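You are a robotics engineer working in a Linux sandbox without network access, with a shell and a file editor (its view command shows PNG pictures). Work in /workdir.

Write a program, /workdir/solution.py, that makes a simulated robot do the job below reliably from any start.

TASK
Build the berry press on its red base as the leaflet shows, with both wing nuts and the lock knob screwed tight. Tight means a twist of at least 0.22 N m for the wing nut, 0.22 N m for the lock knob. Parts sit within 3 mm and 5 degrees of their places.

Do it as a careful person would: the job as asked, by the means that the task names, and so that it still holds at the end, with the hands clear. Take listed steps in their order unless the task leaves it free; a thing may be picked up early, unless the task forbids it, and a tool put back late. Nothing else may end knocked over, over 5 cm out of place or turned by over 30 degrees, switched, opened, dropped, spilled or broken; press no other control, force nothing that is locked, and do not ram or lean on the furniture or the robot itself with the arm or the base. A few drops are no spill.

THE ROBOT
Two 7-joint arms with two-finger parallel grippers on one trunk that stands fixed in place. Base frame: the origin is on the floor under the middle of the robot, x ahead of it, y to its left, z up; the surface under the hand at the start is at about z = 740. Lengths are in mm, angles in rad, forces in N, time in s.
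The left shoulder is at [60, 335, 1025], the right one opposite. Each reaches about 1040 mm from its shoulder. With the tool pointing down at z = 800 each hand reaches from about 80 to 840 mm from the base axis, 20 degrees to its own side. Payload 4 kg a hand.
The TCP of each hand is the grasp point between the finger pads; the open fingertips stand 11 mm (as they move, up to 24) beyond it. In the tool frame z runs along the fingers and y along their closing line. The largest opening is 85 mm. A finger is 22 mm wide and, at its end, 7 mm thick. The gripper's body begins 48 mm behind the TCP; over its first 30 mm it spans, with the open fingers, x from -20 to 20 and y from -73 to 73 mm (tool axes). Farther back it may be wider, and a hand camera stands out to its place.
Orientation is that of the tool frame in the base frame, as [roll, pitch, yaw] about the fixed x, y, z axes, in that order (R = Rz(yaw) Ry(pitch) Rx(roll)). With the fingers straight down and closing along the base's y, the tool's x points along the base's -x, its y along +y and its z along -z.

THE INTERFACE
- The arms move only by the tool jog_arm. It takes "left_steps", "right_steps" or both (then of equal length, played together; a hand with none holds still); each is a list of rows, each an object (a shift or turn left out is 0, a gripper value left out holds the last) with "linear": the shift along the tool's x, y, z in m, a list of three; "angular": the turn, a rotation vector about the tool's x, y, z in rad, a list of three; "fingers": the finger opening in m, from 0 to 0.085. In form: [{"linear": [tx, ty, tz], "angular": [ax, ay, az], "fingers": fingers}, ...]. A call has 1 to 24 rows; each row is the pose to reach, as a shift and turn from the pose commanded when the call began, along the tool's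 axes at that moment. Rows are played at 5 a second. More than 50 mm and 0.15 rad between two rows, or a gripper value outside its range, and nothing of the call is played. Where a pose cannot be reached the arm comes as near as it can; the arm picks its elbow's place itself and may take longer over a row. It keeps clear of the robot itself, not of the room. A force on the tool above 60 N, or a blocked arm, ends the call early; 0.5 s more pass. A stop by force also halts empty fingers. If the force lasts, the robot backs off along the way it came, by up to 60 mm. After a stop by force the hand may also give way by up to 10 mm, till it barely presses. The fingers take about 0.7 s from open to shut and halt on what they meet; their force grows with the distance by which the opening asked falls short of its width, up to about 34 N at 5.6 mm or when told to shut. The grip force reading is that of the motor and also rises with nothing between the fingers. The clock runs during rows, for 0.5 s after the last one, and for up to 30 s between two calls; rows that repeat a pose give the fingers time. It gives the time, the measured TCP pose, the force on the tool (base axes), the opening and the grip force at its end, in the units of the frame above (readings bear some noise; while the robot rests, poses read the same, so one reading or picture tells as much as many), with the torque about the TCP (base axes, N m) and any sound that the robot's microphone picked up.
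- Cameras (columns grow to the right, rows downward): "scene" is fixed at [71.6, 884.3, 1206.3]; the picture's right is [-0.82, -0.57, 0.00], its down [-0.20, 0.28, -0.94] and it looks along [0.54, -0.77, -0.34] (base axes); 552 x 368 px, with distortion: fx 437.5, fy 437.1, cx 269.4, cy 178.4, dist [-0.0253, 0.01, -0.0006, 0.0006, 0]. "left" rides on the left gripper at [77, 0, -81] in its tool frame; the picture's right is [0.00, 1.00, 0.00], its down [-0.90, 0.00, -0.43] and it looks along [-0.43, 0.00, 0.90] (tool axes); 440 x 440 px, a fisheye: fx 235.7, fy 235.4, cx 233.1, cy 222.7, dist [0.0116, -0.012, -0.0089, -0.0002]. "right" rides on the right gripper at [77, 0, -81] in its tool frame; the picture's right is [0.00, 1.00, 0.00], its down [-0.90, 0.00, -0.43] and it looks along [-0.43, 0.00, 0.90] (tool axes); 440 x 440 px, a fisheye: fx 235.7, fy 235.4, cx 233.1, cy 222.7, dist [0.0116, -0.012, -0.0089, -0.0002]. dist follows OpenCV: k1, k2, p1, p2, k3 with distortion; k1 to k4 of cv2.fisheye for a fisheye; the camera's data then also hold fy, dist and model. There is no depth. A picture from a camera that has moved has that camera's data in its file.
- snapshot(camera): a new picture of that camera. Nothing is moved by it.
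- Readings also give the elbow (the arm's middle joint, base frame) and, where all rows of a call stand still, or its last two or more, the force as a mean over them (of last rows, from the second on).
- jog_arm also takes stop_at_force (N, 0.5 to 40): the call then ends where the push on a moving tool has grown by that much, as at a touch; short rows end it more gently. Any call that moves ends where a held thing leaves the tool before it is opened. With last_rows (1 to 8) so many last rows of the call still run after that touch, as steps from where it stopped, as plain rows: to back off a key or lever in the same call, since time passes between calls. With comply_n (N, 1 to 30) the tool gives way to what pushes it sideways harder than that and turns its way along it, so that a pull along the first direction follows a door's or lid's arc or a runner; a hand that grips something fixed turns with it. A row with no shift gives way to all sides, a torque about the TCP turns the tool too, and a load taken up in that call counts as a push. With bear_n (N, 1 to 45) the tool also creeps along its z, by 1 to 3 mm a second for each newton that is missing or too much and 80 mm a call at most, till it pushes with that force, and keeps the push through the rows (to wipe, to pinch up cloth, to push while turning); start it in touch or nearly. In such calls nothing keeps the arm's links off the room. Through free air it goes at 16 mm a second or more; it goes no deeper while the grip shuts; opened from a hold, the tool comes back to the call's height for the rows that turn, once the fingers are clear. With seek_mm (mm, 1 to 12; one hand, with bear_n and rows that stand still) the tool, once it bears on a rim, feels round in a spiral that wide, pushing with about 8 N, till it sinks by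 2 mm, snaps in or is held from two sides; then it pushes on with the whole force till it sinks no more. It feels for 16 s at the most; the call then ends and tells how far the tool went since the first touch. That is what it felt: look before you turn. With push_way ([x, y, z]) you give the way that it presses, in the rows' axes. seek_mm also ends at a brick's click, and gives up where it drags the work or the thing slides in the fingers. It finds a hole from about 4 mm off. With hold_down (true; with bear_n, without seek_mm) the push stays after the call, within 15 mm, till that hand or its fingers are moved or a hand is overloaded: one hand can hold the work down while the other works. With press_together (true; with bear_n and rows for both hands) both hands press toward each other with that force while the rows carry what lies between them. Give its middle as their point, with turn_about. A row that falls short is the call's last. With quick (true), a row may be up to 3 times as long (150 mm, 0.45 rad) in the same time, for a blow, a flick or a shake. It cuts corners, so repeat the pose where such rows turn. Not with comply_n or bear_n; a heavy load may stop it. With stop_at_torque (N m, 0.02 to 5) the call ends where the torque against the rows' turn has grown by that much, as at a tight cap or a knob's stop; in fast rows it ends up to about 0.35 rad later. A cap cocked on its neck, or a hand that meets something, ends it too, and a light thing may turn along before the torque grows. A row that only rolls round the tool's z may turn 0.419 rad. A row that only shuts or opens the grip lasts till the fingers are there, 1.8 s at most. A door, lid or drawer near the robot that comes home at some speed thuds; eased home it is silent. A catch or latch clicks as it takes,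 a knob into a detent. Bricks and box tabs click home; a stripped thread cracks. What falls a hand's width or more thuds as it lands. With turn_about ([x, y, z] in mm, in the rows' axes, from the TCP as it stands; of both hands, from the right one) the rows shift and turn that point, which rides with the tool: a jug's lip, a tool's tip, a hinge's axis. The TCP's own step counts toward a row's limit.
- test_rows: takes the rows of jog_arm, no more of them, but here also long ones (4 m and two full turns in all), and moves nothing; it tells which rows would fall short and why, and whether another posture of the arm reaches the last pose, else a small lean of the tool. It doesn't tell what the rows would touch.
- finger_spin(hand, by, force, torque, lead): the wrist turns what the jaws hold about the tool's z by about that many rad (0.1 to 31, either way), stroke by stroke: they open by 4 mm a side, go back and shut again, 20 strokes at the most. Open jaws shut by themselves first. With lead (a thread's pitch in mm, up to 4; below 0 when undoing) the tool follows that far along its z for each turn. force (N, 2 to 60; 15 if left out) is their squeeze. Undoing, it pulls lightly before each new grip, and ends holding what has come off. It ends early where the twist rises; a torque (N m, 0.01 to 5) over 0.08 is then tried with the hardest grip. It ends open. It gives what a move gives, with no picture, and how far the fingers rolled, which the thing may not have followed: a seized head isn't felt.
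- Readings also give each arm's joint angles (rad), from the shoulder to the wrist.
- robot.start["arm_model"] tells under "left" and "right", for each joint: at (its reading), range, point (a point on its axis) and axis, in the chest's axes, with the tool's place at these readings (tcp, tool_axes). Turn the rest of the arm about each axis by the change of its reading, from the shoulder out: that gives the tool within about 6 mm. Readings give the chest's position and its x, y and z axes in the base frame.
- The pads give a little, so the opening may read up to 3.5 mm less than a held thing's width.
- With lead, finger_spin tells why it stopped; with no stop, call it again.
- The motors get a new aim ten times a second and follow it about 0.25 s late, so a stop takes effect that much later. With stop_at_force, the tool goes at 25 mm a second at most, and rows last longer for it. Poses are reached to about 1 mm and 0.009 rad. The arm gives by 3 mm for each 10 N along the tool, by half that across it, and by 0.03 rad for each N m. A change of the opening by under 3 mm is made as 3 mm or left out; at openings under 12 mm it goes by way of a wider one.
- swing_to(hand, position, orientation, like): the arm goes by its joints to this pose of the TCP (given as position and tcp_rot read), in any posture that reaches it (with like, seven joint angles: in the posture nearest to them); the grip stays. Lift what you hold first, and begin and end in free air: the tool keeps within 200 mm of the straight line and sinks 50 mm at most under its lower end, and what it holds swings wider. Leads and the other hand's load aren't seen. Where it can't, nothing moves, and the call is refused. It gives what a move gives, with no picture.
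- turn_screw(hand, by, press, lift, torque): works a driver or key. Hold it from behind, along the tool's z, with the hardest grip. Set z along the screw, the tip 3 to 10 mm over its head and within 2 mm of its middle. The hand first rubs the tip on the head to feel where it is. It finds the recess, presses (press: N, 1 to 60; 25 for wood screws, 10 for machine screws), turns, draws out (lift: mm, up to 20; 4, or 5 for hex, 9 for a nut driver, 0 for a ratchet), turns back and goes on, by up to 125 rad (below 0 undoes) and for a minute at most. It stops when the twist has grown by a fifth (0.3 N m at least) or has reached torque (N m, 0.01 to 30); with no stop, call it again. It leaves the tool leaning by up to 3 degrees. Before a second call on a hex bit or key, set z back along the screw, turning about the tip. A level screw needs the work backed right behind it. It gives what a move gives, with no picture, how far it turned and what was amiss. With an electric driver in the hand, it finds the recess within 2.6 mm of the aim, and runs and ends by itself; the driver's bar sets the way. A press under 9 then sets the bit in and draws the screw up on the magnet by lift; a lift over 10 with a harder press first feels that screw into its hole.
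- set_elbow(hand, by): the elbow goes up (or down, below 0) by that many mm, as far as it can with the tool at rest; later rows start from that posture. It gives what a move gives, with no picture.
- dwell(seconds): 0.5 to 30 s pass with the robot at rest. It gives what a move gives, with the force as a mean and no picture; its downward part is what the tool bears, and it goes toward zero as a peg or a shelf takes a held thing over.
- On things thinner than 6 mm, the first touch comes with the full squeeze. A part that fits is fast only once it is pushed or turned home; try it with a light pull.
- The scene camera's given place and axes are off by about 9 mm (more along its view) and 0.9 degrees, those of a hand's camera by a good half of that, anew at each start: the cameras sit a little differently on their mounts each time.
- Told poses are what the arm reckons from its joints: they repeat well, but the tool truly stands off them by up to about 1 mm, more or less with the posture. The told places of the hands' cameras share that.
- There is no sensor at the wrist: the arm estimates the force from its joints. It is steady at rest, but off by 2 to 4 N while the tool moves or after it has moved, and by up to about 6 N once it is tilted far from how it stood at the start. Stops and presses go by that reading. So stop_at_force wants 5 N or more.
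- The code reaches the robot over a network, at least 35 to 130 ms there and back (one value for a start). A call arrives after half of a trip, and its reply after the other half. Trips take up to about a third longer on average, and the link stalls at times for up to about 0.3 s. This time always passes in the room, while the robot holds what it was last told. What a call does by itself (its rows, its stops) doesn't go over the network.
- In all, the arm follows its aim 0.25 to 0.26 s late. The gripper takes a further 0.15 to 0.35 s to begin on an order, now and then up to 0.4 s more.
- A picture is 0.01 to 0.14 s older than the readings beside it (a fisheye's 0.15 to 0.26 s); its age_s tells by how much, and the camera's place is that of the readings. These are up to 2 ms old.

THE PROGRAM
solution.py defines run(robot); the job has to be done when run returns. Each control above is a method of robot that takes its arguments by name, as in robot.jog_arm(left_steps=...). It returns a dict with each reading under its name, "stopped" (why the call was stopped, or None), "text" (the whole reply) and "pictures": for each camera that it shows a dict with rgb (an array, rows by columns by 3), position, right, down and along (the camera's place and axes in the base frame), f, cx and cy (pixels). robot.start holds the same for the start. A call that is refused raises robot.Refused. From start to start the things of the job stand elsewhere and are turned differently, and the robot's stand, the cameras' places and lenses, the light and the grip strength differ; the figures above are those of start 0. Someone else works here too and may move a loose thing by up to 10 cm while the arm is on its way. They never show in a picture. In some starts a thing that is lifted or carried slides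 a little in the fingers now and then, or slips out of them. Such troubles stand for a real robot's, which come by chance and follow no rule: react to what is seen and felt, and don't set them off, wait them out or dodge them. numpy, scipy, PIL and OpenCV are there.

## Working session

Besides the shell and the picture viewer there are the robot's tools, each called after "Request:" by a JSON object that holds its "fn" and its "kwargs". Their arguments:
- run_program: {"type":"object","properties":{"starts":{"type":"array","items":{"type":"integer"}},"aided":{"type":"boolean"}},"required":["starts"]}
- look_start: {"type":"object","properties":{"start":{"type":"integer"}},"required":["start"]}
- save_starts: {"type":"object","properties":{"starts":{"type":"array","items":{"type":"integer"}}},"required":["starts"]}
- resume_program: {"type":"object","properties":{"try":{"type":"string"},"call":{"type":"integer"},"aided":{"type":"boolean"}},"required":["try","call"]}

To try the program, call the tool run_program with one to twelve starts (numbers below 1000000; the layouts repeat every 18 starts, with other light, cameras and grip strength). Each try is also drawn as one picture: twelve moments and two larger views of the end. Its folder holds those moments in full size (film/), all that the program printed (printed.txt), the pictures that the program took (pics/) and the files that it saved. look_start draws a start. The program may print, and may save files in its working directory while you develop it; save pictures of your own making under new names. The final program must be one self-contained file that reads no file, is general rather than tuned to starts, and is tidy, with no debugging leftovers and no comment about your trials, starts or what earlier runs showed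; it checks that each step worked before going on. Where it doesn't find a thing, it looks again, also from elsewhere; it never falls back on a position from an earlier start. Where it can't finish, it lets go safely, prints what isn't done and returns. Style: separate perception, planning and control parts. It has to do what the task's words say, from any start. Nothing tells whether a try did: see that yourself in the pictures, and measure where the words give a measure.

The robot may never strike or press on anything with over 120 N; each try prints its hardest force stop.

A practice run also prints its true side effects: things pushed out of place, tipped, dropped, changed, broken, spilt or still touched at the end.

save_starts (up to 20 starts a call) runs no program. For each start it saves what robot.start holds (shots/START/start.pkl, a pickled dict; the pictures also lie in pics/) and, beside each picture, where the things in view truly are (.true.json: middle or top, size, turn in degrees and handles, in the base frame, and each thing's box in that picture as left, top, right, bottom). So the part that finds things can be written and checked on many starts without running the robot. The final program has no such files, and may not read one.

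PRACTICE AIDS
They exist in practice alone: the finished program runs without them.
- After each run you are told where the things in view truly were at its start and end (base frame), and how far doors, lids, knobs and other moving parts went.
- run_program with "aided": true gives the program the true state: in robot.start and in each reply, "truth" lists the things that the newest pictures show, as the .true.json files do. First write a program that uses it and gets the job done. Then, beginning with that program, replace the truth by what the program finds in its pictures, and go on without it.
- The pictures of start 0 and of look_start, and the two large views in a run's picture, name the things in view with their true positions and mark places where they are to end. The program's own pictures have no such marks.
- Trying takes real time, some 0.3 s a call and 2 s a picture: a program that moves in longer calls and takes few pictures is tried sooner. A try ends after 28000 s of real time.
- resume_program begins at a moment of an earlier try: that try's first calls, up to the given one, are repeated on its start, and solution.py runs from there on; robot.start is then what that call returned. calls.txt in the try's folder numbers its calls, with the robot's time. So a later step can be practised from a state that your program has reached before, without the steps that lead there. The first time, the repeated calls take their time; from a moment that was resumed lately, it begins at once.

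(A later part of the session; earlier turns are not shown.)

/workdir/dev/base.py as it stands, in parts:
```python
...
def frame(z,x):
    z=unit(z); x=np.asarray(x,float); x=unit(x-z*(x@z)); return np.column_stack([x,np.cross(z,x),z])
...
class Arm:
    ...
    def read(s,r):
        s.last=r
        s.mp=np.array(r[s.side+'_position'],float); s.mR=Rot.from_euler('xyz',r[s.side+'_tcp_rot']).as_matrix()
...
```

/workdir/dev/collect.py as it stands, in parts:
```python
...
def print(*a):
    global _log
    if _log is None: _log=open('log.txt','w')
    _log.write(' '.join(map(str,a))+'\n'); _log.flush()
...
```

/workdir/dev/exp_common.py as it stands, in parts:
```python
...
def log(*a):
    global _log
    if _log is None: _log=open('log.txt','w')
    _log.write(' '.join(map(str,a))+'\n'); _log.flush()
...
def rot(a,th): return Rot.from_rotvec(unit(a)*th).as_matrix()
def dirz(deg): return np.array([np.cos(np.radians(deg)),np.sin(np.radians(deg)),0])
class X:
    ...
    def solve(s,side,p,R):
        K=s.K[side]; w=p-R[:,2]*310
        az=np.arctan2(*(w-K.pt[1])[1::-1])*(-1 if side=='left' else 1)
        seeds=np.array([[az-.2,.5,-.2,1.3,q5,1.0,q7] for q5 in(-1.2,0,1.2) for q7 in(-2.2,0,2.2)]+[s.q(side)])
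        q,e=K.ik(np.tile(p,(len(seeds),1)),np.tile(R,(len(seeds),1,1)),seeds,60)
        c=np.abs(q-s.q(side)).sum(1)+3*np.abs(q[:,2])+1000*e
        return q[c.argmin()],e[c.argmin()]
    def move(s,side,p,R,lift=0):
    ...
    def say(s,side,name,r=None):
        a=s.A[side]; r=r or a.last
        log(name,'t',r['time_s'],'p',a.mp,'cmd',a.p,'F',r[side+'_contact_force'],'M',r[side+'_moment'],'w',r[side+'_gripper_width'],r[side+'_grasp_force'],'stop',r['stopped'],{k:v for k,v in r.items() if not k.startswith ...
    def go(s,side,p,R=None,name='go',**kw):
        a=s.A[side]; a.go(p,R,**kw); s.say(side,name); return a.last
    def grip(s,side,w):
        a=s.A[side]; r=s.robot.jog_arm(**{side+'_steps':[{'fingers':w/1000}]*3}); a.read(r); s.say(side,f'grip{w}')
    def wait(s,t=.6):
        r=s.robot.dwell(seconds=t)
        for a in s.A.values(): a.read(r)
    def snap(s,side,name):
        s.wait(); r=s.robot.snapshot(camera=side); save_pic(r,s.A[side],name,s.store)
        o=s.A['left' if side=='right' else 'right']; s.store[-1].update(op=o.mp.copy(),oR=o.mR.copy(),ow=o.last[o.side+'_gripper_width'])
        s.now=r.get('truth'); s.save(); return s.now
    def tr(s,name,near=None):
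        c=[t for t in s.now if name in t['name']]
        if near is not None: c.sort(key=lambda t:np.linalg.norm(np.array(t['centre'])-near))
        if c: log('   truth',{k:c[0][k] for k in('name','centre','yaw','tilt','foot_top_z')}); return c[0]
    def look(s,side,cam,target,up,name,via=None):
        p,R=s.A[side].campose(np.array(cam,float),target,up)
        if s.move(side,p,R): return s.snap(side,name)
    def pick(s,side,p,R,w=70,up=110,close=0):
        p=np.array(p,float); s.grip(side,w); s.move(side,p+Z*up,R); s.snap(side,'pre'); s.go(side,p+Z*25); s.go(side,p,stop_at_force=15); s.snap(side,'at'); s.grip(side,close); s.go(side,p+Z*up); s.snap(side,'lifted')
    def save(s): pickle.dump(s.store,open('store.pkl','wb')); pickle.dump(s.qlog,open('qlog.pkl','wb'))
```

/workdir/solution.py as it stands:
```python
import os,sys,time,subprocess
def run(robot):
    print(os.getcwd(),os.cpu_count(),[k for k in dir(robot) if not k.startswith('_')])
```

View /workdir/view/a.png

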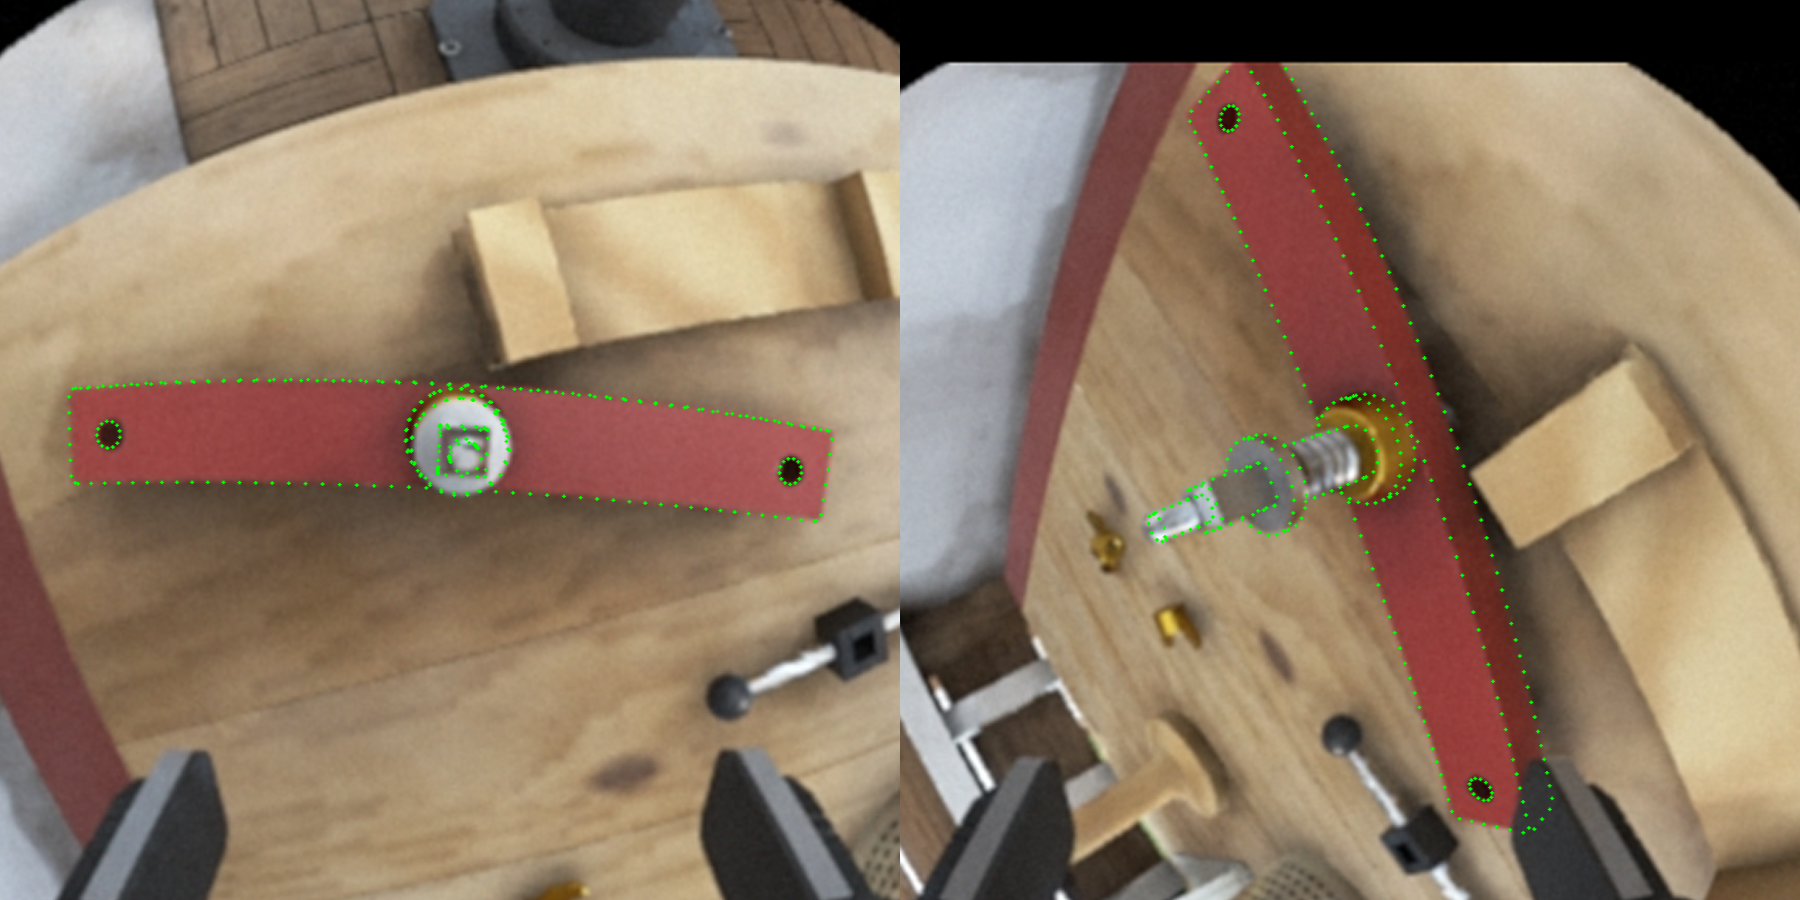

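```bash
cd /workdir; cat > dev/exp1.py <<'E'
def T4(p,R):
    T=np.eye(4); T[:3,:3]=R; T[:3,3]=p; return T
S=np.array([450,0,1090.])
BC=np.array([630.3,12.8,740]); BY=-88.4
def other(s): return 'left' if s=='right' else 'right'
def park(x,side):
    sg=1 if side=='left' else -1; x.move(side,[330,sg*300,1100],frame(-Z,[0,sg,0]))
def show(x,side,c,dist,name,poses=((90,0),(45,0),(0,0),(0,90),(0,-90))):
    sg=1 if side=='left' else -1; o=other(side); a=x.A[side]; ct=a.R.T@(c-a.p); park(x,o)
    x.move(side,a.p+Z*150,a.R); first=True
    for tilt,spin in poses:
        R=rot([1,0,0],-sg*np.radians(tilt))@frame(-Z,[1,0,0])@rot(Z,np.radians(spin))
        x.move(side,S-R@ct,R)
        if first: x.look(o,S+[0,-sg*(dist+80),0],S,Z,name+'far'); x.look(o,S+[0,-sg*dist,0],S,Z,name); first=False
        else: x.snap(o,name)
    x.snap(side,name+'own')
def stave_pick(x,side,c,d,th=55,back=55.5):
    th=np.radians(th); R=frame(d*np.sin(th)-Z*np.cos(th),Z); p=np.array([c[0],c[1],741.5+23.2*np.cos(th)+11*np.sin(th)])-d*back
    x.pick(side,p,R,w=56); O=T4([c[0],c[1],746],frame(-d,Z)); return np.linalg.inv(O)@T4(p,R)
def e0(x):
    park(x,'right')
    for y in(130,0,-130):
        for cam,tg in(((790,y,1080),(985,y,960)),((760,y,985),(925,y,830))): x.look('left',cam,tg,Z,'leaf')
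    x.look('left',(700,420,1050),(950,150,880),Z,'leafside')
def e1(x):
    park(x,'right'); G=stave_pick(x,'left',(579,440),dirz(-81)); a=x.A['left']; x.move('left',a.p+Z*150,a.R)
    n=dirz(BY-90); t=np.cross(Z,n); H=T4(BC+n*57+Z*(63+57.5),frame(Z,n))@G; p,R=H[:3,3],H[:3,:3]
    x.move('left',p+Z*90,R); x.go('left',p+Z*8); x.snap('left','hover')
    for dn,dt in((0,0),(2,0),(-2,0),(0,2),(0,-2),(3.5,0),(-3.5,0),(0,3.5),(0,-3.5)):
        o=n*dn+t*dt; x.go('left',p+o+Z*4,name='over'); x.go('left',p+o-Z*14,stop_at_force=10,name=f'try {dn} {dt}'); x.wait(); log('  depth',p[2]-a.mp[2],'F',a.last['left_contact_force'],a.last['left_moment']); x.go('left',a.p*[1,1,0]+Z*(p[2]+4),name='up')
    x.go('left',p+Z*4); x.snap('left','hover2'); x.go('left',p-Z*10,stop_at_force=10); x.grip('left',45); x.snap('left','released'); x.tr('stave',BC+n*57+Z*90)
    x.go('left',a.p+Z*60); x.snap('left','after'); x.tr('stave',BC+n*57+Z*90)
def e2(x):
    park(x,'right'); d=dirz(-27.8); G=stave_pick(x,'left',(458,90),d); show(x,'left',np.array([458,90,856.]),150,'stave',((0,0),(0,90),(0,-90),(35,-90),(55,0),(55,90)))
def e3(x):
    park(x,'right'); c=np.array([514,274,751.]); u=dirz(90); x.pick('left',c+u*62+Z*18,frame(-Z,[1,0,0]),w=45); x.tr('hoop'); x.wait(1); x.say('left','weight'); show(x,'left',c+Z*110,175,'hoop',((90,0),(55,0),(25,0),(0,0)))
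def nut_up(x,c,a,side='right',spot=(610,-330)):
    th=np.radians(45); R=frame(-a*np.sin(th)-Z*np.cos(th),Z); tip=np.array([c[0],c[1],749.5])+a*6.5
    p=tip*[1,1,0]+Z*(741.5+33.5*.707)+a*(11.5*.707); x.pick(side,p,R,w=62); G=np.linalg.inv(T4(tip-a*19,frame(a,Z)))@T4(p,R); A=x.A[side]
    best=min((T4([*spot,740.5],frame(Z,dirz(k)))@G for k in range(0,360,15)),key=lambda H:np.abs(x.solve(side,H[:3,3],H[:3,:3])[0][[2,4,6]]*[3,1,1]).sum()+1000*x.solve(side,H[:3,3],H[:3,:3])[1])
    return best,G
def e4(x):
    park(x,'left'); H,G=nut_up(x,(725,-383),dirz(70)); show(x,'right',np.array([725,-383,859.]),135,'nut',((0,0),(0,90),(0,-90),(45,90),(45,-90),(45,0),(90,0)))
def e5(x):
    x.pick('left',[489,409,774],frame(-Z,[1,0,0]),w=55); show(x,'left',np.array([489,409,863.]),135,'knob',((90,0),(45,0),(0,0),(0,90)))
def e6(x):
    park(x,'left'); x.look('right',(600,-260,1050),(650,-260,740),[1,0,0],'h'); x.look('right',(620,-260,960),(650,-260,740),[1,0,0],'h'); t=x.tr('handle'); c=np.array(t['centre']); d=dirz(t['yaw'])
    x.pick('right',c*[1,1,0]+Z*767,frame(-Z,-d),w=45); show(x,'right',c+Z*110,140,'handle',((90,0),(45,0),(0,0),(0,90)))
def bar_pick(x):
    d=dirz(71.4); th=np.radians(32); R=frame(d*np.sin(th)-Z*np.cos(th),-Z); c=np.array([515.9,-371.7,763.5])
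    R=frame(-d*np.sin(th)-Z*np.cos(th),-Z); p=c-R[:,2]*12
    x.grip('right',55); x.move('right',p-R[:,2]*90+Z*30,R); x.snap('right','pre'); x.go('right',p-R[:,2]*70); x.go('right',p,stop_at_force=12); x.snap('right','at'); x.grip('right',0); x.go('right',p+Z*110); x.snap('right','lifted'); x.tr('crossbar'); x.wait(1); x.say('right','weight')
    return np.linalg.inv(T4(c-Z*7.5,frame(Z,d)))@T4(p,R),c
def e7(x):
    park(x,'left'); G,c=bar_pick(x); show(x,'right',c+Z*125,190,'bar',((0,0),(0,45),(35,0),(70,0)))
def e8(x):
    park(x,'left'); G,c=bar_pick(x); a=x.A['right']; x.move('right',a.p+Z*150,a.R)
    H=T4(BC+Z*190,frame(Z,dirz(BY)))@G; p,R=H[:3,3],H[:3,:3]; x.move('right',p+Z*70,R); x.go('right',p+Z*33); x.snap('right','hover'); x.tr('crossbar')
    x.go('right',p-Z*2,stop_at_force=10,name='down'); x.wait(); x.snap('right','on'); x.tr('crossbar')
    if a.mp[2]>p[2]+5:
        r=x.robot.jog_arm(right_steps=[{}]*3,bear_n=10,seek_mm=5); a.read(r); a.p=a.mp.copy(); a.R=a.mR.copy(); log(r['text'][:500]); x.say('right','seek'); x.go('right',a.p*[1,1,0]+Z*(p[2]-2),stop_at_force=12,name='down2')
    x.grip('right',55); x.go('right',a.p-R[:,2]*90); x.snap('right','left it'); x.tr('crossbar'); x.move('right',a.p+[0,-150,30],R)
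    H,G=nut_up(x,(725,-383),dirz(70)); p,R=H[:3,3],H[:3,:3]; x.move('right',p+Z*80,R); x.go('right',p+Z*8); x.snap('right','nut hover'); x.tr('nut',p); x.go('right',p,stop_at_force=6); x.grip('right',60); x.go('right',p+Z*90); x.snap('right','nut set'); t=x.tr('nut',p)
    d=dirz(t['yaw']); d*=np.sign(d[0]+1e-6); c=np.array(t['centre']); R=frame(-Z,d); p=c*[1,1,0]+Z*768
    x.pick('right',p,R,w=40); x.tr('nut',p+Z*110); x.go('right',p+Z*260); q=BC+dirz(BY)*106+Z*(218+28); x.move('right',q+Z*30,R); x.go('right',q+Z*4); x.snap('right','over stud'); x.tr('nut',q)
    x.go('right',q-Z*8,stop_at_force=6); x.snap('right','on stud'); x.tr('nut',q)
    for k in range(6):
        r=x.robot.finger_spin(hand='right',by=6.28,lead=1.25,torque=.3); a.read(r); a.p=a.mp.copy(); a.R=a.mR.copy(); log(r['text'][:400]); x.say('right','spin'); x.snap('right','spun'); x.tr('nut',q)
def e9(x):
    park(x,'right')
    for cam in((400,60,900),(430,230,880)): x.look('left',cam,BC+Z*50,Z,'baseside')
    x.move('left',[450,200,1100],frame(-Z,[1,0,0])); x.grip('left',0); p=BC+dirz(BY-45)*108+Z*65; x.move('left',p+Z*150,frame(-Z,dirz(BY-45))); x.go('left',p,stop_at_force=10)
    for f in(8,15,25):
        x.go('left',p-dirz(BY-45)*30,stop_at_force=f,name=f'push{f}'); x.snap('left','push'); x.tr('base'); x.go('left',p)
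    x.go('left',p+Z*150)
def e10(x):
    park(x,'right'); x.move('left',S,frame(-Z,[1,0,0])); x.look('right',S+[0,-260,90],S+[0,0,90],Z,'hand')
    for k in(90,180,-90):
        x.move('left',S,frame(-Z,dirz(k if k!=180 else 170))); x.snap('right',f'hand{k}')
    x.look('right',S+[0,-190,20],S+[0,0,20],Z,'hand')
    x.move('left',S,frame(-Z,[1,0,0])); x.snap('right','hand'); x.move('left',S,frame(-Z,dirz(90))); x.snap('right','hand')
    for w in(56,36,12,0): x.grip('left',w); x.snap('right',f'w{w}'); x.snap('left',f'own{w}')
def e11(x):
    park(x,'left'); c=np.array([767,-182,865.]); x.pick('right',c+dirz(180)*45.5+Z*2,frame(-Z,[0,-1,0]),w=25,up=60); x.tr('sleeve'); x.wait(1); x.say('right','weight'); x.go('right',x.A['right'].p+Z*130); show(x,'right',c+Z*128,200,'sleeve',((0,0),(45,0),(90,0)))
def run(robot):
    k=int(os.getcwd().split('start')[-1])//18; x=X(robot)
    try: globals()[f'e{k}'](x)
    except Exception:
        import traceback; log(traceback.format_exc()); print('crash')
    x.save()
E
cat dev/base.py dev/exp_common.py dev/exp1.py | sed 's/print(.stopped.,r\[.stopped.\]); //' > solution.py
```

```text
(no output)
```

Request:
{"fn": "run_program", "kwargs": {"starts": [0,18,36,54,72,90,108,126,144,162,180,198], "aided": true}}

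```text
start 0: the program ran to its end; ended at 44 s after 27 calls; force stops 0; side effects: none; picture: runs/007_start0/film.png
truly, at the start (base frame, mm): berry press base middle [619.0, 12.0, 849.0], turned -88.0 degrees; oak stave middle [621.0, 186.0, 746.0], turned 109.0 degrees; oak stave middle [579.0, 440.0, 746.0], turned 46.0 degrees; oak stave middle [458.0, 90.0, 746.0], turned -40.0 degrees; oak stave middle [780.0, 59.0, 746.0], turned 141.0 degrees; oak stave middle [660.0, 478.0, 797.0], turned -85.0 degrees; oak stave middle [728.0, 406.0, 751.0], turned -90.0 degrees; oak stave middle [823.0, 217.0, 746.0], turned 47.0 degrees; oak stave middle [888.0, 409.0, 746.0], turned -43.0 degrees; basket hoop middle [514.0, 274.0, 751.0], turned -76.0 degrees; sieve sleeve middle [767.0, -182.0, 802.0], turned 173.0 degrees; wooden plunger middle [833.0, -309.0, 804.0], turned -80.0 degrees; press crossbar middle [516.0, -371.0, 789.0], turned 71.0 degrees; press handle middle [628.0, -238.0, 749.0], turned -82.0 degrees; wing nut middle [725.0, -383.0, 749.0], turned 160.0 degrees; wing nut middle [755.0, -456.0, 749.0], turned 52.0 degrees
truly, at the end (base frame, mm): berry press base middle [639.0, 17.0, 849.0], turned -74.0 degrees; oak stave middle [621.0, 186.0, 746.0], turned 109.0 degrees; oak stave middle [579.0, 440.0, 746.0], turned 46.0 degrees; oak stave middle [458.0, 90.0, 746.0], turned -40.0 degrees; oak stave middle [780.0, 59.0, 746.0], turned 141.0 degrees; oak stave middle [660.0, 478.0, 797.0], turned -85.0 degrees; oak stave middle [728.0, 406.0, 751.0], turned -90.0 degrees; oak stave middle [823.0, 217.0, 746.0], turned 47.0 degrees; oak stave middle [888.0, 409.0, 746.0], turned -43.0 degrees; basket hoop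 middle [514.0, 274.0, 751.0], turned -76.0 degrees; sieve sleeve middle [767.0, -182.0, 802.0], turned 173.0 degrees; wooden plunger middle [833.0, -309.0, 804.0], turned -80.0 degrees; press crossbar middle [516.0, -371.0, 789.0], turned 71.0 degrees; press handle middle [628.0, -238.0, 749.0], turned -82.0 degrees; wing nut middle [725.0, -383.0, 749.0], turned 160.0 degrees; wing nut middle [755.0, -456.0, 749.0], turned 52.0 degrees

start 18: the program ran to its end; ended at 76 s after 65 calls; force stops 0; side effects: none; picture: runs/007_start18/film.png
truly, at the start (base frame, mm): berry press base middle [619.0, 11.0, 849.0], turned -88.0 degrees; oak stave middle [621.0, 185.0, 746.0], turned 109.0 degrees; oak stave middle [579.0, 440.0, 746.0], turned 46.0 degrees; oak stave middle [458.0, 89.0, 746.0], turned -40.0 degrees; oak stave middle [780.0, 59.0, 746.0], turned 141.0 degrees; oak stave middle [660.0, 477.0, 797.0], turned -85.0 degrees; oak stave middle [728.0, 405.0, 751.0], turned -90.0 degrees; oak stave middle [823.0, 216.0, 746.0], turned 47.0 degrees; oak stave middle [888.0, 408.0, 746.0], turned -43.0 degrees; basket hoop middle [514.0, 274.0, 751.0], turned -76.0 degrees; sieve sleeve middle [767.0, -182.0, 802.0], turned 173.0 degrees; wooden plunger middle [833.0, -310.0, 804.0], turned -80.0 degrees; press crossbar middle [516.0, -372.0, 789.0], turned 71.0 degrees; press handle middle [628.0, -238.0, 749.0], turned -82.0 degrees; wing nut middle [725.0, -383.0, 749.0], turned 160.0 degrees; wing nut middle [755.0, -456.0, 749.0], turned 52.0 degrees
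truly, at the end (base frame, mm): berry press base middle [619.0, 11.0, 849.0], turned -88.0 degrees; oak stave middle [621.0, 185.0, 746.0], turned 109.0 degrees; oak stave middle [573.0, 10.0, 837.0], turned 2.0 degrees; oak stave middle [458.0, 89.0, 746.0], turned -40.0 degrees; oak stave middle [780.0, 59.0, 746.0], turned 141.0 degrees; oak stave middle [660.0, 477.0, 797.0], turned -85.0 degrees; oak stave middle [728.0, 405.0, 751.0], turned -90.0 degrees; oak stave middle [823.0, 216.0, 746.0], turned 47.0 degrees; oak stave middle [888.0, 408.0, 746.0], turned -43.0 degrees; basket hoop middle [514.0, 274.0, 751.0], turned -76.0 degrees; sieve sleeve middle [767.0, -182.0, 802.0], turned 173.0 degrees; wooden plunger middle [833.0, -310.0, 804.0], turned -80.0 degrees; press crossbar middle [516.0, -372.0, 789.0], turned 71.0 degrees; press handle middle [628.0, -238.0, 749.0], turned -82.0 degrees; wing nut middle [725.0, -383.0, 749.0], turned 160.0 degrees; wing nut middle [755.0, -456.0, 749.0], turned 52.0 degrees

start 36: the program ran to its end; ended at 76 s after 43 calls; force stops 0; side effects: none; picture: runs/007_start36/film.png
truly, at the start (base frame, mm): berry press base middle [619.0, 11.0, 849.0], turned -88.0 degrees; oak stave middle [621.0, 185.0, 746.0], turned 109.0 degrees; oak stave middle [579.0, 440.0, 746.0], turned 46.0 degrees; oak stave middle [458.0, 89.0, 746.0], turned -40.0 degrees; oak stave middle [780.0, 59.0, 746.0], turned 141.0 degrees; oak stave middle [660.0, 477.0, 797.0], turned -85.0 degrees; oak stave middle [728.0, 405.0, 751.0], turned -90.0 degrees; oak stave middle [823.0, 216.0, 746.0], turned 47.0 degrees; oak stave middle [888.0, 408.0, 746.0], turned -43.0 degrees; basket hoop middle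 [514.0, 274.0, 751.0], turned -76.0 degrees; sieve sleeve middle [767.0, -182.0, 802.0], turned 173.0 degrees; wooden plunger middle [833.0, -310.0, 804.0], turned -80.0 degrees; press crossbar middle [516.0, -372.0, 789.0], turned 71.0 degrees; press handle middle [628.0, -238.0, 749.0], turned -82.0 degrees; wing nut middle [725.0, -383.0, 749.0], turned 160.0 degrees; wing nut middle [755.0, -456.0, 749.0], turned 52.0 degrees
truly, at the end (base frame, mm): berry press base middle [619.0, 11.0, 849.0], turned -88.0 degrees; oak stave middle [621.0, 185.0, 746.0], turned 109.0 degrees; oak stave middle [579.0, 440.0, 746.0], turned 46.0 degrees; oak stave middle [533.0, 186.0, 756.0], turned -87.0 degrees; oak stave middle [780.0, 59.0, 746.0], turned 141.0 degrees; oak stave middle [660.0, 477.0, 797.0], turned -85.0 degrees; oak stave middle [728.0, 405.0, 751.0], turned -90.0 degrees; oak stave middle [823.0, 216.0, 746.0], turned 47.0 degrees; oak stave middle [888.0, 408.0, 746.0], turned -43.0 degrees; basket hoop middle [514.0, 274.0, 751.0], turned -76.0 degrees; sieve sleeve middle [767.0, -182.0, 802.0], turned 173.0 degrees; wooden plunger middle [833.0, -310.0, 804.0], turned -80.0 degrees; press crossbar middle [516.0, -372.0, 789.0], turned 71.0 degrees; press handle middle [628.0, -238.0, 749.0], turned -82.0 degrees; wing nut middle [725.0, -383.0, 749.0], turned 160.0 degrees; wing nut middle [755.0, -456.0, 749.0], turned 52.0 degrees

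start 54: the program ran to its end; ended at 63 s after 38 calls; force stops 0; side effects: bp hoop is still touched; picture: runs/007_start54/film.png
truly, at the start (base frame, mm): berry press base middle [619.0, 11.0, 849.0], turned -88.0 degrees; oak stave middle [621.0, 185.0, 746.0], turned 109.0 degrees; oak stave middle [579.0, 440.0, 746.0], turned 46.0 degrees; oak stave middle [458.0, 89.0, 746.0], turned -40.0 degrees; oak stave middle [780.0, 59.0, 746.0], turned 141.0 degrees; oak stave middle [660.0, 477.0, 797.0], turned -85.0 degrees; oak stave middle [728.0, 405.0, 751.0], turned -90.0 degrees; oak stave middle [823.0, 216.0, 746.0], turned 47.0 degrees; oak stave middle [888.0, 408.0, 746.0], turned -43.0 degrees; basket hoop middle [514.0, 274.0, 751.0], turned -76.0 degrees; sieve sleeve middle [767.0, -182.0, 802.0], turned 173.0 degrees; wooden plunger middle [833.0, -310.0, 804.0], turned -80.0 degrees; press crossbar middle [516.0, -372.0, 789.0], turned 71.0 degrees; press handle middle [628.0, -238.0, 749.0], turned -82.0 degrees; wing nut middle [725.0, -383.0, 749.0], turned 160.0 degrees; wing nut middle [755.0, -456.0, 749.0], turned 52.0 degrees
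truly, at the end (base frame, mm): berry press base middle [619.0, 11.0, 849.0], turned -88.0 degrees; oak stave middle [621.0, 185.0, 746.0], turned 109.0 degrees; oak stave middle [579.0, 440.0, 746.0], turned 46.0 degrees; oak stave middle [458.0, 89.0, 746.0], turned -40.0 degrees; oak stave middle [780.0, 59.0, 746.0], turned 141.0 degrees; oak stave middle [660.0, 477.0, 797.0], turned -85.0 degrees; oak stave middle [728.0, 405.0, 751.0], turned -90.0 degrees; oak stave middle [823.0, 216.0, 746.0], turned 47.0 degrees; oak stave middle [888.0, 408.0, 746.0], turned -43.0 degrees; basket hoop middle [451.0, -1.0, 1091.0], turned -75.0 degrees; sieve sleeve middle [767.0, -182.0, 802.0], turned 173.0 degrees; wooden plunger middle [833.0, -310.0, 804.0], turned -80.0 degrees; press crossbar middle [516.0, -372.0, 789.0], turned 71.0 degrees; press handle middle [628.0, -238.0, 749.0], turned -82.0 degrees; wing nut middle [725.0, -383.0, 749.0], turned 160.0 degrees; wing nut middle [755.0, -456.0, 749.0], turned 52.0 degrees

start 72: the program ran to its end; ended at 86 s after 46 calls; force stops 0; side effects: bp nut0 is still touched; picture: runs/007_start72/film.png
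truly, at the start (base frame, mm): berry press base middle [619.0, 11.0, 849.0], turned -88.0 degrees; oak stave middle [621.0, 185.0, 746.0], turned 109.0 degrees; oak stave middle [579.0, 440.0, 746.0], turned 46.0 degrees; oak stave middle [458.0, 89.0, 746.0], turned -40.0 degrees; oak stave middle [780.0, 59.0, 746.0], turned 141.0 degrees; oak stave middle [660.0, 477.0, 797.0], turned -85.0 degrees; oak stave middle [728.0, 405.0, 751.0], turned -90.0 degrees; oak stave middle [823.0, 216.0, 746.0], turned 47.0 degrees; oak stave middle [888.0, 408.0, 746.0], turned -43.0 degrees; basket hoop middle [514.0, 274.0, 751.0], turned -76.0 degrees; sieve sleeve middle [767.0, -182.0, 802.0], turned 173.0 degrees; wooden plunger middle [833.0, -310.0, 804.0], turned -80.0 degrees; press crossbar middle [516.0, -372.0, 789.0], turned 71.0 degrees; press handle middle [628.0, -238.0, 749.0], turned -82.0 degrees; wing nut middle [725.0, -383.0, 749.0], turned 160.0 degrees; wing nut middle [755.0, -456.0, 749.0], turned 52.0 degrees
truly, at the end (base frame, mm): berry press base middle [619.0, 11.0, 849.0], turned -88.0 degrees; oak stave middle [621.0, 185.0, 746.0], turned 109.0 degrees; oak stave middle [579.0, 440.0, 746.0], turned 46.0 degrees; oak stave middle [458.0, 89.0, 746.0], turned -40.0 degrees; oak stave middle [780.0, 59.0, 746.0], turned 141.0 degrees; oak stave middle [660.0, 477.0, 797.0], turned -85.0 degrees; oak stave middle [728.0, 405.0, 751.0], turned -90.0 degrees; oak stave middle [823.0, 216.0, 746.0], turned 47.0 degrees; oak stave middle [888.0, 408.0, 746.0], turned -43.0 degrees; basket hoop middle [514.0, 274.0, 751.0], turned -76.0 degrees; sieve sleeve middle [767.0, -182.0, 802.0], turned 173.0 degrees; wooden plunger middle [833.0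, -310.0, 804.0], turned -80.0 degrees; press crossbar middle [516.0, -372.0, 789.0], turned 71.0 degrees; press handle middle [628.0, -238.0, 749.0], turned -82.0 degrees; wing nut middle [454.0, 1.0, 1070.0], turned 22.0 degrees; lock knob middle [490.0, 409.0, 754.0], turned 146.0 degrees

start 90: the program ran to its end; ended at 64 s after 36 calls; force stops 0; side effects: bp knob is still touched; picture: runs/007_start90/film.png
truly, at the start (base frame, mm): berry press base middle [619.0, 11.0, 849.0], turned -88.0 degrees; oak stave middle [621.0, 185.0, 746.0], turned 109.0 degrees; oak stave middle [579.0, 440.0, 746.0], turned 46.0 degrees; oak stave middle [458.0, 89.0, 746.0], turned -40.0 degrees; oak stave middle [780.0, 59.0, 746.0], turned 141.0 degrees; oak stave middle [660.0, 477.0, 797.0], turned -85.0 degrees; oak stave middle [728.0, 405.0, 751.0], turned -90.0 degrees; oak stave middle [823.0, 216.0, 746.0], turned 47.0 degrees; oak stave middle [888.0, 408.0, 746.0], turned -43.0 degrees; basket hoop middle [514.0, 274.0, 751.0], turned -76.0 degrees; sieve sleeve middle [767.0, -182.0, 802.0], turned 173.0 degrees; wooden plunger middle [833.0, -310.0, 804.0], turned -80.0 degrees; press crossbar middle [516.0, -372.0, 789.0], turned 71.0 degrees; press handle middle [628.0, -238.0, 749.0], turned -82.0 degrees; wing nut middle [725.0, -383.0, 749.0], turned 160.0 degrees; wing nut middle [755.0, -456.0, 749.0], turned 52.0 degrees
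truly, at the end (base frame, mm): berry press base middle [619.0, 11.0, 849.0], turned -88.0 degrees; oak stave middle [621.0, 185.0, 746.0], turned 109.0 degrees; oak stave middle [579.0, 440.0, 746.0], turned 46.0 degrees; oak stave middle [458.0, 89.0, 746.0], turned -40.0 degrees; oak stave middle [780.0, 59.0, 746.0], turned 141.0 degrees; oak stave middle [660.0, 477.0, 797.0], turned -85.0 degrees; oak stave middle [728.0, 405.0, 751.0], turned -90.0 degrees; oak stave middle [823.0, 216.0, 746.0], turned 47.0 degrees; oak stave middle [888.0, 408.0, 746.0], turned -43.0 degrees; basket hoop middle [514.0, 274.0, 751.0], turned -76.0 degrees; sieve sleeve middle [767.0, -182.0, 802.0], turned 173.0 degrees; wooden plunger middle [833.0, -310.0, 804.0], turned -80.0 degrees; press crossbar middle [516.0, -372.0, 789.0], turned 71.0 degrees; press handle middle [628.0, -238.0, 749.0], turned -82.0 degrees; wing nut middle [725.0, -383.0, 749.0], turned 160.0 degrees; wing nut middle [755.0, -456.0, 749.0], turned 52.0 degrees

start 108: the program ran to its end; ended at 68 s after 42 calls; force stops 0; side effects: none; picture: runs/007_start108/film.png
truly, at the start (base frame, mm): berry press base middle [619.0, 11.0, 849.0], turned -88.0 degrees; oak stave middle [621.0, 185.0, 746.0], turned 109.0 degrees; oak stave middle [579.0, 440.0, 746.0], turned 46.0 degrees; oak stave middle [458.0, 89.0, 746.0], turned -40.0 degrees; oak stave middle [780.0, 59.0, 746.0], turned 141.0 degrees; oak stave middle [660.0, 477.0, 797.0], turned -85.0 degrees; oak stave middle [728.0, 405.0, 751.0], turned -90.0 degrees; oak stave middle [823.0, 216.0, 746.0], turned 47.0 degrees; oak stave middle [888.0, 408.0, 746.0], turned -43.0 degrees; basket hoop middle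 [514.0, 274.0, 751.0], turned -76.0 degrees; sieve sleeve middle [767.0, -182.0, 802.0], turned 173.0 degrees; wooden plunger middle [833.0, -310.0, 804.0], turned -80.0 degrees; press crossbar middle [516.0, -372.0, 789.0], turned 71.0 degrees; press handle middle [628.0, -238.0, 749.0], turned -82.0 degrees; wing nut middle [725.0, -383.0, 749.0], turned 160.0 degrees; wing nut middle [755.0, -456.0, 749.0], turned 52.0 degrees
truly, at the end (base frame, mm): berry press base middle [619.0, 11.0, 849.0], turned -88.0 degrees; oak stave middle [621.0, 185.0, 746.0], turned 109.0 degrees; oak stave middle [579.0, 440.0, 746.0], turned 46.0 degrees; oak stave middle [458.0, 89.0, 746.0], turned -40.0 degrees; oak stave middle [780.0, 59.0, 746.0], turned 141.0 degrees; oak stave middle [660.0, 477.0, 797.0], turned -85.0 degrees; oak stave middle [728.0, 405.0, 751.0], turned -90.0 degrees; oak stave middle [823.0, 216.0, 746.0], turned 47.0 degrees; oak stave middle [888.0, 408.0, 746.0], turned -43.0 degrees; basket hoop middle [514.0, 274.0, 751.0], turned -76.0 degrees; sieve sleeve middle [767.0, -182.0, 802.0], turned 173.0 degrees; wooden plunger middle [833.0, -310.0, 804.0], turned -80.0 degrees; press crossbar middle [516.0, -372.0, 789.0], turned 71.0 degrees; press handle middle [628.0, -240.0, 749.0], turned -82.0 degrees; wing nut middle [725.0, -383.0, 749.0], turned 160.0 degrees; wing nut middle [755.0, -456.0, 749.0], turned 52.0 degrees

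start 126: the program ran to its end; ended at 61 s after 36 calls; force stops 0; side effects: bp bar is still touched; picture: runs/007_start126/film.png
truly, at the start (base frame, mm): berry press base middle [619.0, 11.0, 849.0], turned -88.0 degrees; oak stave middle [621.0, 185.0, 746.0], turned 109.0 degrees; oak stave middle [579.0, 440.0, 746.0], turned 46.0 degrees; oak stave middle [458.0, 89.0, 746.0], turned -40.0 degrees; oak stave middle [780.0, 59.0, 746.0], turned 141.0 degrees; oak stave middle [660.0, 477.0, 797.0], turned -85.0 degrees; oak stave middle [728.0, 405.0, 751.0], turned -90.0 degrees; oak stave middle [823.0, 216.0, 746.0], turned 47.0 degrees; oak stave middle [888.0, 408.0, 746.0], turned -43.0 degrees; basket hoop middle [514.0, 274.0, 751.0], turned -76.0 degrees; sieve sleeve middle [767.0, -182.0, 802.0], turned 173.0 degrees; wooden plunger middle [833.0, -310.0, 804.0], turned -80.0 degrees; press crossbar middle [516.0, -372.0, 789.0], turned 71.0 degrees; press handle middle [628.0, -238.0, 749.0], turned -82.0 degrees; wing nut middle [725.0, -383.0, 749.0], turned 160.0 degrees; wing nut middle [755.0, -456.0, 749.0], turned 52.0 degrees
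truly, at the end (base frame, mm): berry press base middle [619.0, 11.0, 849.0], turned -88.0 degrees; oak stave middle [621.0, 185.0, 746.0], turned 109.0 degrees; oak stave middle [579.0, 440.0, 746.0], turned 46.0 degrees; oak stave middle [458.0, 89.0, 746.0], turned -40.0 degrees; oak stave middle [780.0, 59.0, 746.0], turned 141.0 degrees; oak stave middle [660.0, 477.0, 797.0], turned -85.0 degrees; oak stave middle [728.0, 405.0, 751.0], turned -90.0 degrees; oak stave middle [823.0, 216.0, 746.0], turned 47.0 degrees; oak stave middle [888.0, 408.0, 746.0], turned -43.0 degrees; basket hoop middle [514.0, 274.0, 751.0], turned -76.0 degrees; sieve sleeve middle [767.0, -182.0, 802.0], turned 173.0 degrees; wooden plunger middle [833.0, -310.0, 804.0], turned -80.0 degrees; press crossbar middle [442.0, 13.0, 1084.0], turned -32.0 degrees; press handle middle [628.0, -238.0, 749.0], turned -82.0 degrees; lock knob middle [490.0, 409.0, 754.0], turned 146.0 degrees; crossbar rest middle [481.0, -274.0, 753.0], turned -92.0 degrees

start 144: the program ran to its end; ended at 155 s after 90 calls; force stops 0; side effects: none; picture: runs/007_start144/film.png
truly, at the start (base frame, mm): berry press base middle [619.0, 11.0, 849.0], turned -88.0 degrees; oak stave middle [621.0, 185.0, 746.0], turned 109.0 degrees; oak stave middle [579.0, 440.0, 746.0], turned 46.0 degrees; oak stave middle [458.0, 89.0, 746.0], turned -40.0 degrees; oak stave middle [780.0, 59.0, 746.0], turned 141.0 degrees; oak stave middle [660.0, 477.0, 797.0], turned -85.0 degrees; oak stave middle [728.0, 405.0, 751.0], turned -90.0 degrees; oak stave middle [823.0, 216.0, 746.0], turned 47.0 degrees; oak stave middle [888.0, 408.0, 746.0], turned -43.0 degrees; basket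 hoop middle [514.0, 274.0, 751.0], turned -76.0 degrees; sieve sleeve middle [767.0, -182.0, 802.0], turned 173.0 degrees; wooden plunger middle [833.0, -310.0, 804.0], turned -80.0 degrees; press crossbar middle [516.0, -372.0, 789.0], turned 71.0 degrees; press handle middle [628.0, -238.0, 749.0], turned -82.0 degrees; wing nut middle [725.0, -383.0, 749.0], turned 160.0 degrees; wing nut middle [755.0, -456.0, 749.0], turned 52.0 degrees
truly, at the end (base frame, mm): berry press base middle [619.0, 11.0, 849.0], turned -88.0 degrees; oak stave middle [621.0, 185.0, 746.0], turned 109.0 degrees; oak stave middle [579.0, 440.0, 746.0], turned 46.0 degrees; oak stave middle [458.0, 89.0, 746.0], turned -40.0 degrees; oak stave middle [780.0, 59.0, 746.0], turned 141.0 degrees; oak stave middle [660.0, 477.0, 797.0], turned -85.0 degrees; oak stave middle [728.0, 405.0, 751.0], turned -90.0 degrees; oak stave middle [823.0, 216.0, 746.0], turned 47.0 degrees; oak stave middle [888.0, 408.0, 746.0], turned -43.0 degrees; basket hoop middle [514.0, 274.0, 751.0], turned -76.0 degrees; sieve sleeve middle [767.0, -182.0, 802.0], turned 173.0 degrees; wooden plunger middle [833.0, -310.0, 804.0], turned -80.0 degrees; press crossbar middle [566.0, 105.0, 785.0], turned -63.0 degrees; press handle middle [628.0, -238.0, 749.0], turned -82.0 degrees; wing nut middle [852.0, 19.0, 752.0], turned 52.0 degrees; wing nut middle [755.0, -456.0, 749.0], turned 52.0 degrees

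start 162: the program ran to its end; ended at 24 s after 11 calls; force stops 0; side effects: none; picture: runs/007_start162/film.png
truly, at the start (base frame, mm): berry press base middle [619.0, 12.0, 849.0], turned -88.0 degrees; oak stave middle [621.0, 186.0, 746.0], turned 109.0 degrees; oak stave middle [579.0, 440.0, 746.0], turned 46.0 degrees; oak stave middle [458.0, 90.0, 746.0], turned -40.0 degrees; oak stave middle [780.0, 59.0, 746.0], turned 141.0 degrees; oak stave middle [660.0, 478.0, 797.0], turned -85.0 degrees; oak stave middle [728.0, 406.0, 751.0], turned -90.0 degrees; oak stave middle [823.0, 217.0, 746.0], turned 47.0 degrees; oak stave middle [888.0, 409.0, 746.0], turned -43.0 degrees; basket hoop middle [514.0, 274.0, 751.0], turned -76.0 degrees; sieve sleeve middle [767.0, -182.0, 802.0], turned 173.0 degrees; wooden plunger middle [833.0, -309.0, 804.0], turned -80.0 degrees; press crossbar middle [516.0, -371.0, 789.0], turned 71.0 degrees; press handle middle [628.0, -238.0, 749.0], turned -82.0 degrees; wing nut middle [725.0, -383.0, 749.0], turned 160.0 degrees; wing nut middle [755.0, -456.0, 749.0], turned 52.0 degrees
truly, at the end (base frame, mm): berry press base middle [619.0, 12.0, 849.0], turned -88.0 degrees; oak stave middle [621.0, 186.0, 746.0], turned 109.0 degrees; oak stave middle [579.0, 440.0, 746.0], turned 46.0 degrees; oak stave middle [458.0, 90.0, 746.0], turned -40.0 degrees; oak stave middle [780.0, 59.0, 746.0], turned 141.0 degrees; oak stave middle [660.0, 478.0, 797.0], turned -85.0 degrees; oak stave middle [728.0, 406.0, 751.0], turned -90.0 degrees; oak stave middle [823.0, 217.0, 746.0], turned 47.0 degrees; oak stave middle [888.0, 409.0, 746.0], turned -43.0 degrees; basket hoop middle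 [514.0, 274.0, 751.0], turned -76.0 degrees; sieve sleeve middle [767.0, -182.0, 802.0], turned 173.0 degrees; wooden plunger middle [833.0, -309.0, 804.0], turned -80.0 degrees; press crossbar middle [516.0, -371.0, 789.0], turned 71.0 degrees; press handle middle [628.0, -238.0, 749.0], turned -82.0 degrees; wing nut middle [725.0, -383.0, 749.0], turned 160.0 degrees; wing nut middle [755.0, -456.0, 749.0], turned 52.0 degrees
crash

start 180: the program ran to its end; ended at 79 s after 48 calls; force stops 0; side effects: none; picture: runs/007_start180/film.png
truly, at the start (base frame, mm): berry press base middle [619.0, 11.0, 849.0], turned -88.0 degrees; oak stave middle [621.0, 185.0, 746.0], turned 109.0 degrees; oak stave middle [579.0, 440.0, 746.0], turned 46.0 degrees; oak stave middle [458.0, 89.0, 746.0], turned -40.0 degrees; oak stave middle [780.0, 59.0, 746.0], turned 141.0 degrees; oak stave middle [660.0, 477.0, 797.0], turned -85.0 degrees; oak stave middle [728.0, 405.0, 751.0], turned -90.0 degrees; oak stave middle [823.0, 216.0, 746.0], turned 47.0 degrees; oak stave middle [888.0, 408.0, 746.0], turned -43.0 degrees; basket hoop middle [514.0, 274.0, 751.0], turned -76.0 degrees; sieve sleeve middle [767.0, -182.0, 802.0], turned 173.0 degrees; wooden plunger middle [833.0, -310.0, 804.0], turned -80.0 degrees; press crossbar middle [516.0, -372.0, 789.0], turned 71.0 degrees; press handle middle [628.0, -238.0, 749.0], turned -82.0 degrees; wing nut middle [725.0, -383.0, 749.0], turned 160.0 degrees; wing nut middle [755.0, -456.0, 749.0], turned 52.0 degrees
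truly, at the end (base frame, mm): berry press base middle [619.0, 11.0, 849.0], turned -88.0 degrees; oak stave middle [621.0, 185.0, 746.0], turned 109.0 degrees; oak stave middle [579.0, 440.0, 746.0], turned 46.0 degrees; oak stave middle [458.0, 89.0, 746.0], turned -40.0 degrees; oak stave middle [780.0, 59.0, 746.0], turned 141.0 degrees; oak stave middle [660.0, 477.0, 797.0], turned -85.0 degrees; oak stave middle [728.0, 405.0, 751.0], turned -90.0 degrees; oak stave middle [823.0, 216.0, 746.0], turned 47.0 degrees; oak stave middle [888.0, 408.0, 746.0], turned -43.0 degrees; basket hoop middle [514.0, 274.0, 751.0], turned -76.0 degrees; sieve sleeve middle [767.0, -182.0, 802.0], turned 173.0 degrees; wooden plunger middle [833.0, -310.0, 804.0], turned -80.0 degrees; press crossbar middle [516.0, -372.0, 789.0], turned 71.0 degrees; press handle middle [628.0, -238.0, 749.0], turned -82.0 degrees; wing nut middle [725.0, -383.0, 749.0], turned 160.0 degrees; wing nut middle [755.0, -456.0, 749.0], turned 52.0 degrees

start 198: the program ran to its end; ended at 62 s after 35 calls; force stops 0; side effects: bp sieve is still touched; picture: runs/007_start198/film.png
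truly, at the start (base frame, mm): berry press base middle [619.0, 12.0, 849.0], turned -88.0 degrees; oak stave middle [621.0, 186.0, 746.0], turned 109.0 degrees; oak stave middle [579.0, 440.0, 746.0], turned 46.0 degrees; oak stave middle [458.0, 90.0, 746.0], turned -40.0 degrees; oak stave middle [780.0, 59.0, 746.0], turned 141.0 degrees; oak stave middle [660.0, 478.0, 797.0], turned -85.0 degrees; oak stave middle [728.0, 406.0, 751.0], turned -90.0 degrees; oak stave middle [823.0, 217.0, 746.0], turned 47.0 degrees; oak stave middle [888.0, 409.0, 746.0], turned -43.0 degrees; basket hoop middle [514.0, 274.0, 751.0], turned -76.0 degrees; sieve sleeve middle [767.0, -182.0, 802.0], turned 173.0 degrees; wooden plunger middle [833.0, -309.0, 804.0], turned -80.0 degrees; press crossbar middle [516.0, -371.0, 789.0], turned 71.0 degrees; press handle middle [628.0, -238.0, 749.0], turned -82.0 degrees; wing nut middle [725.0, -383.0, 749.0], turned 160.0 degrees; wing nut middle [755.0, -456.0, 749.0], turned 52.0 degrees
truly, at the end (base frame, mm): berry press base middle [619.0, 12.0, 849.0], turned -88.0 degrees; oak stave middle [621.0, 186.0, 746.0], turned 109.0 degrees; oak stave middle [579.0, 440.0, 746.0], turned 46.0 degrees; oak stave middle [458.0, 90.0, 746.0], turned -40.0 degrees; oak stave middle [780.0, 59.0, 746.0], turned 141.0 degrees; oak stave middle [660.0, 478.0, 797.0], turned -85.0 degrees; oak stave middle [728.0, 406.0, 751.0], turned -90.0 degrees; oak stave middle [823.0, 217.0, 746.0], turned 47.0 degrees; oak stave middle [888.0, 409.0, 746.0], turned -43.0 degrees; basket hoop middle [514.0, 274.0, 751.0], turned -76.0 degrees; sieve sleeve middle [450.0, 1.0, 1088.0], turned -177.0 degrees; wooden plunger middle [833.0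, -309.0, 804.0], turned -80.0 degrees; press crossbar middle [516.0, -371.0, 789.0], turned 71.0 degrees; press handle middle [628.0, -238.0, 749.0], turned -82.0 degrees; wing nut middle [725.0, -383.0, 749.0], turned 160.0 degrees; lock knob middle [489.0, 409.0, 754.0], turned 146.0 degrees
```

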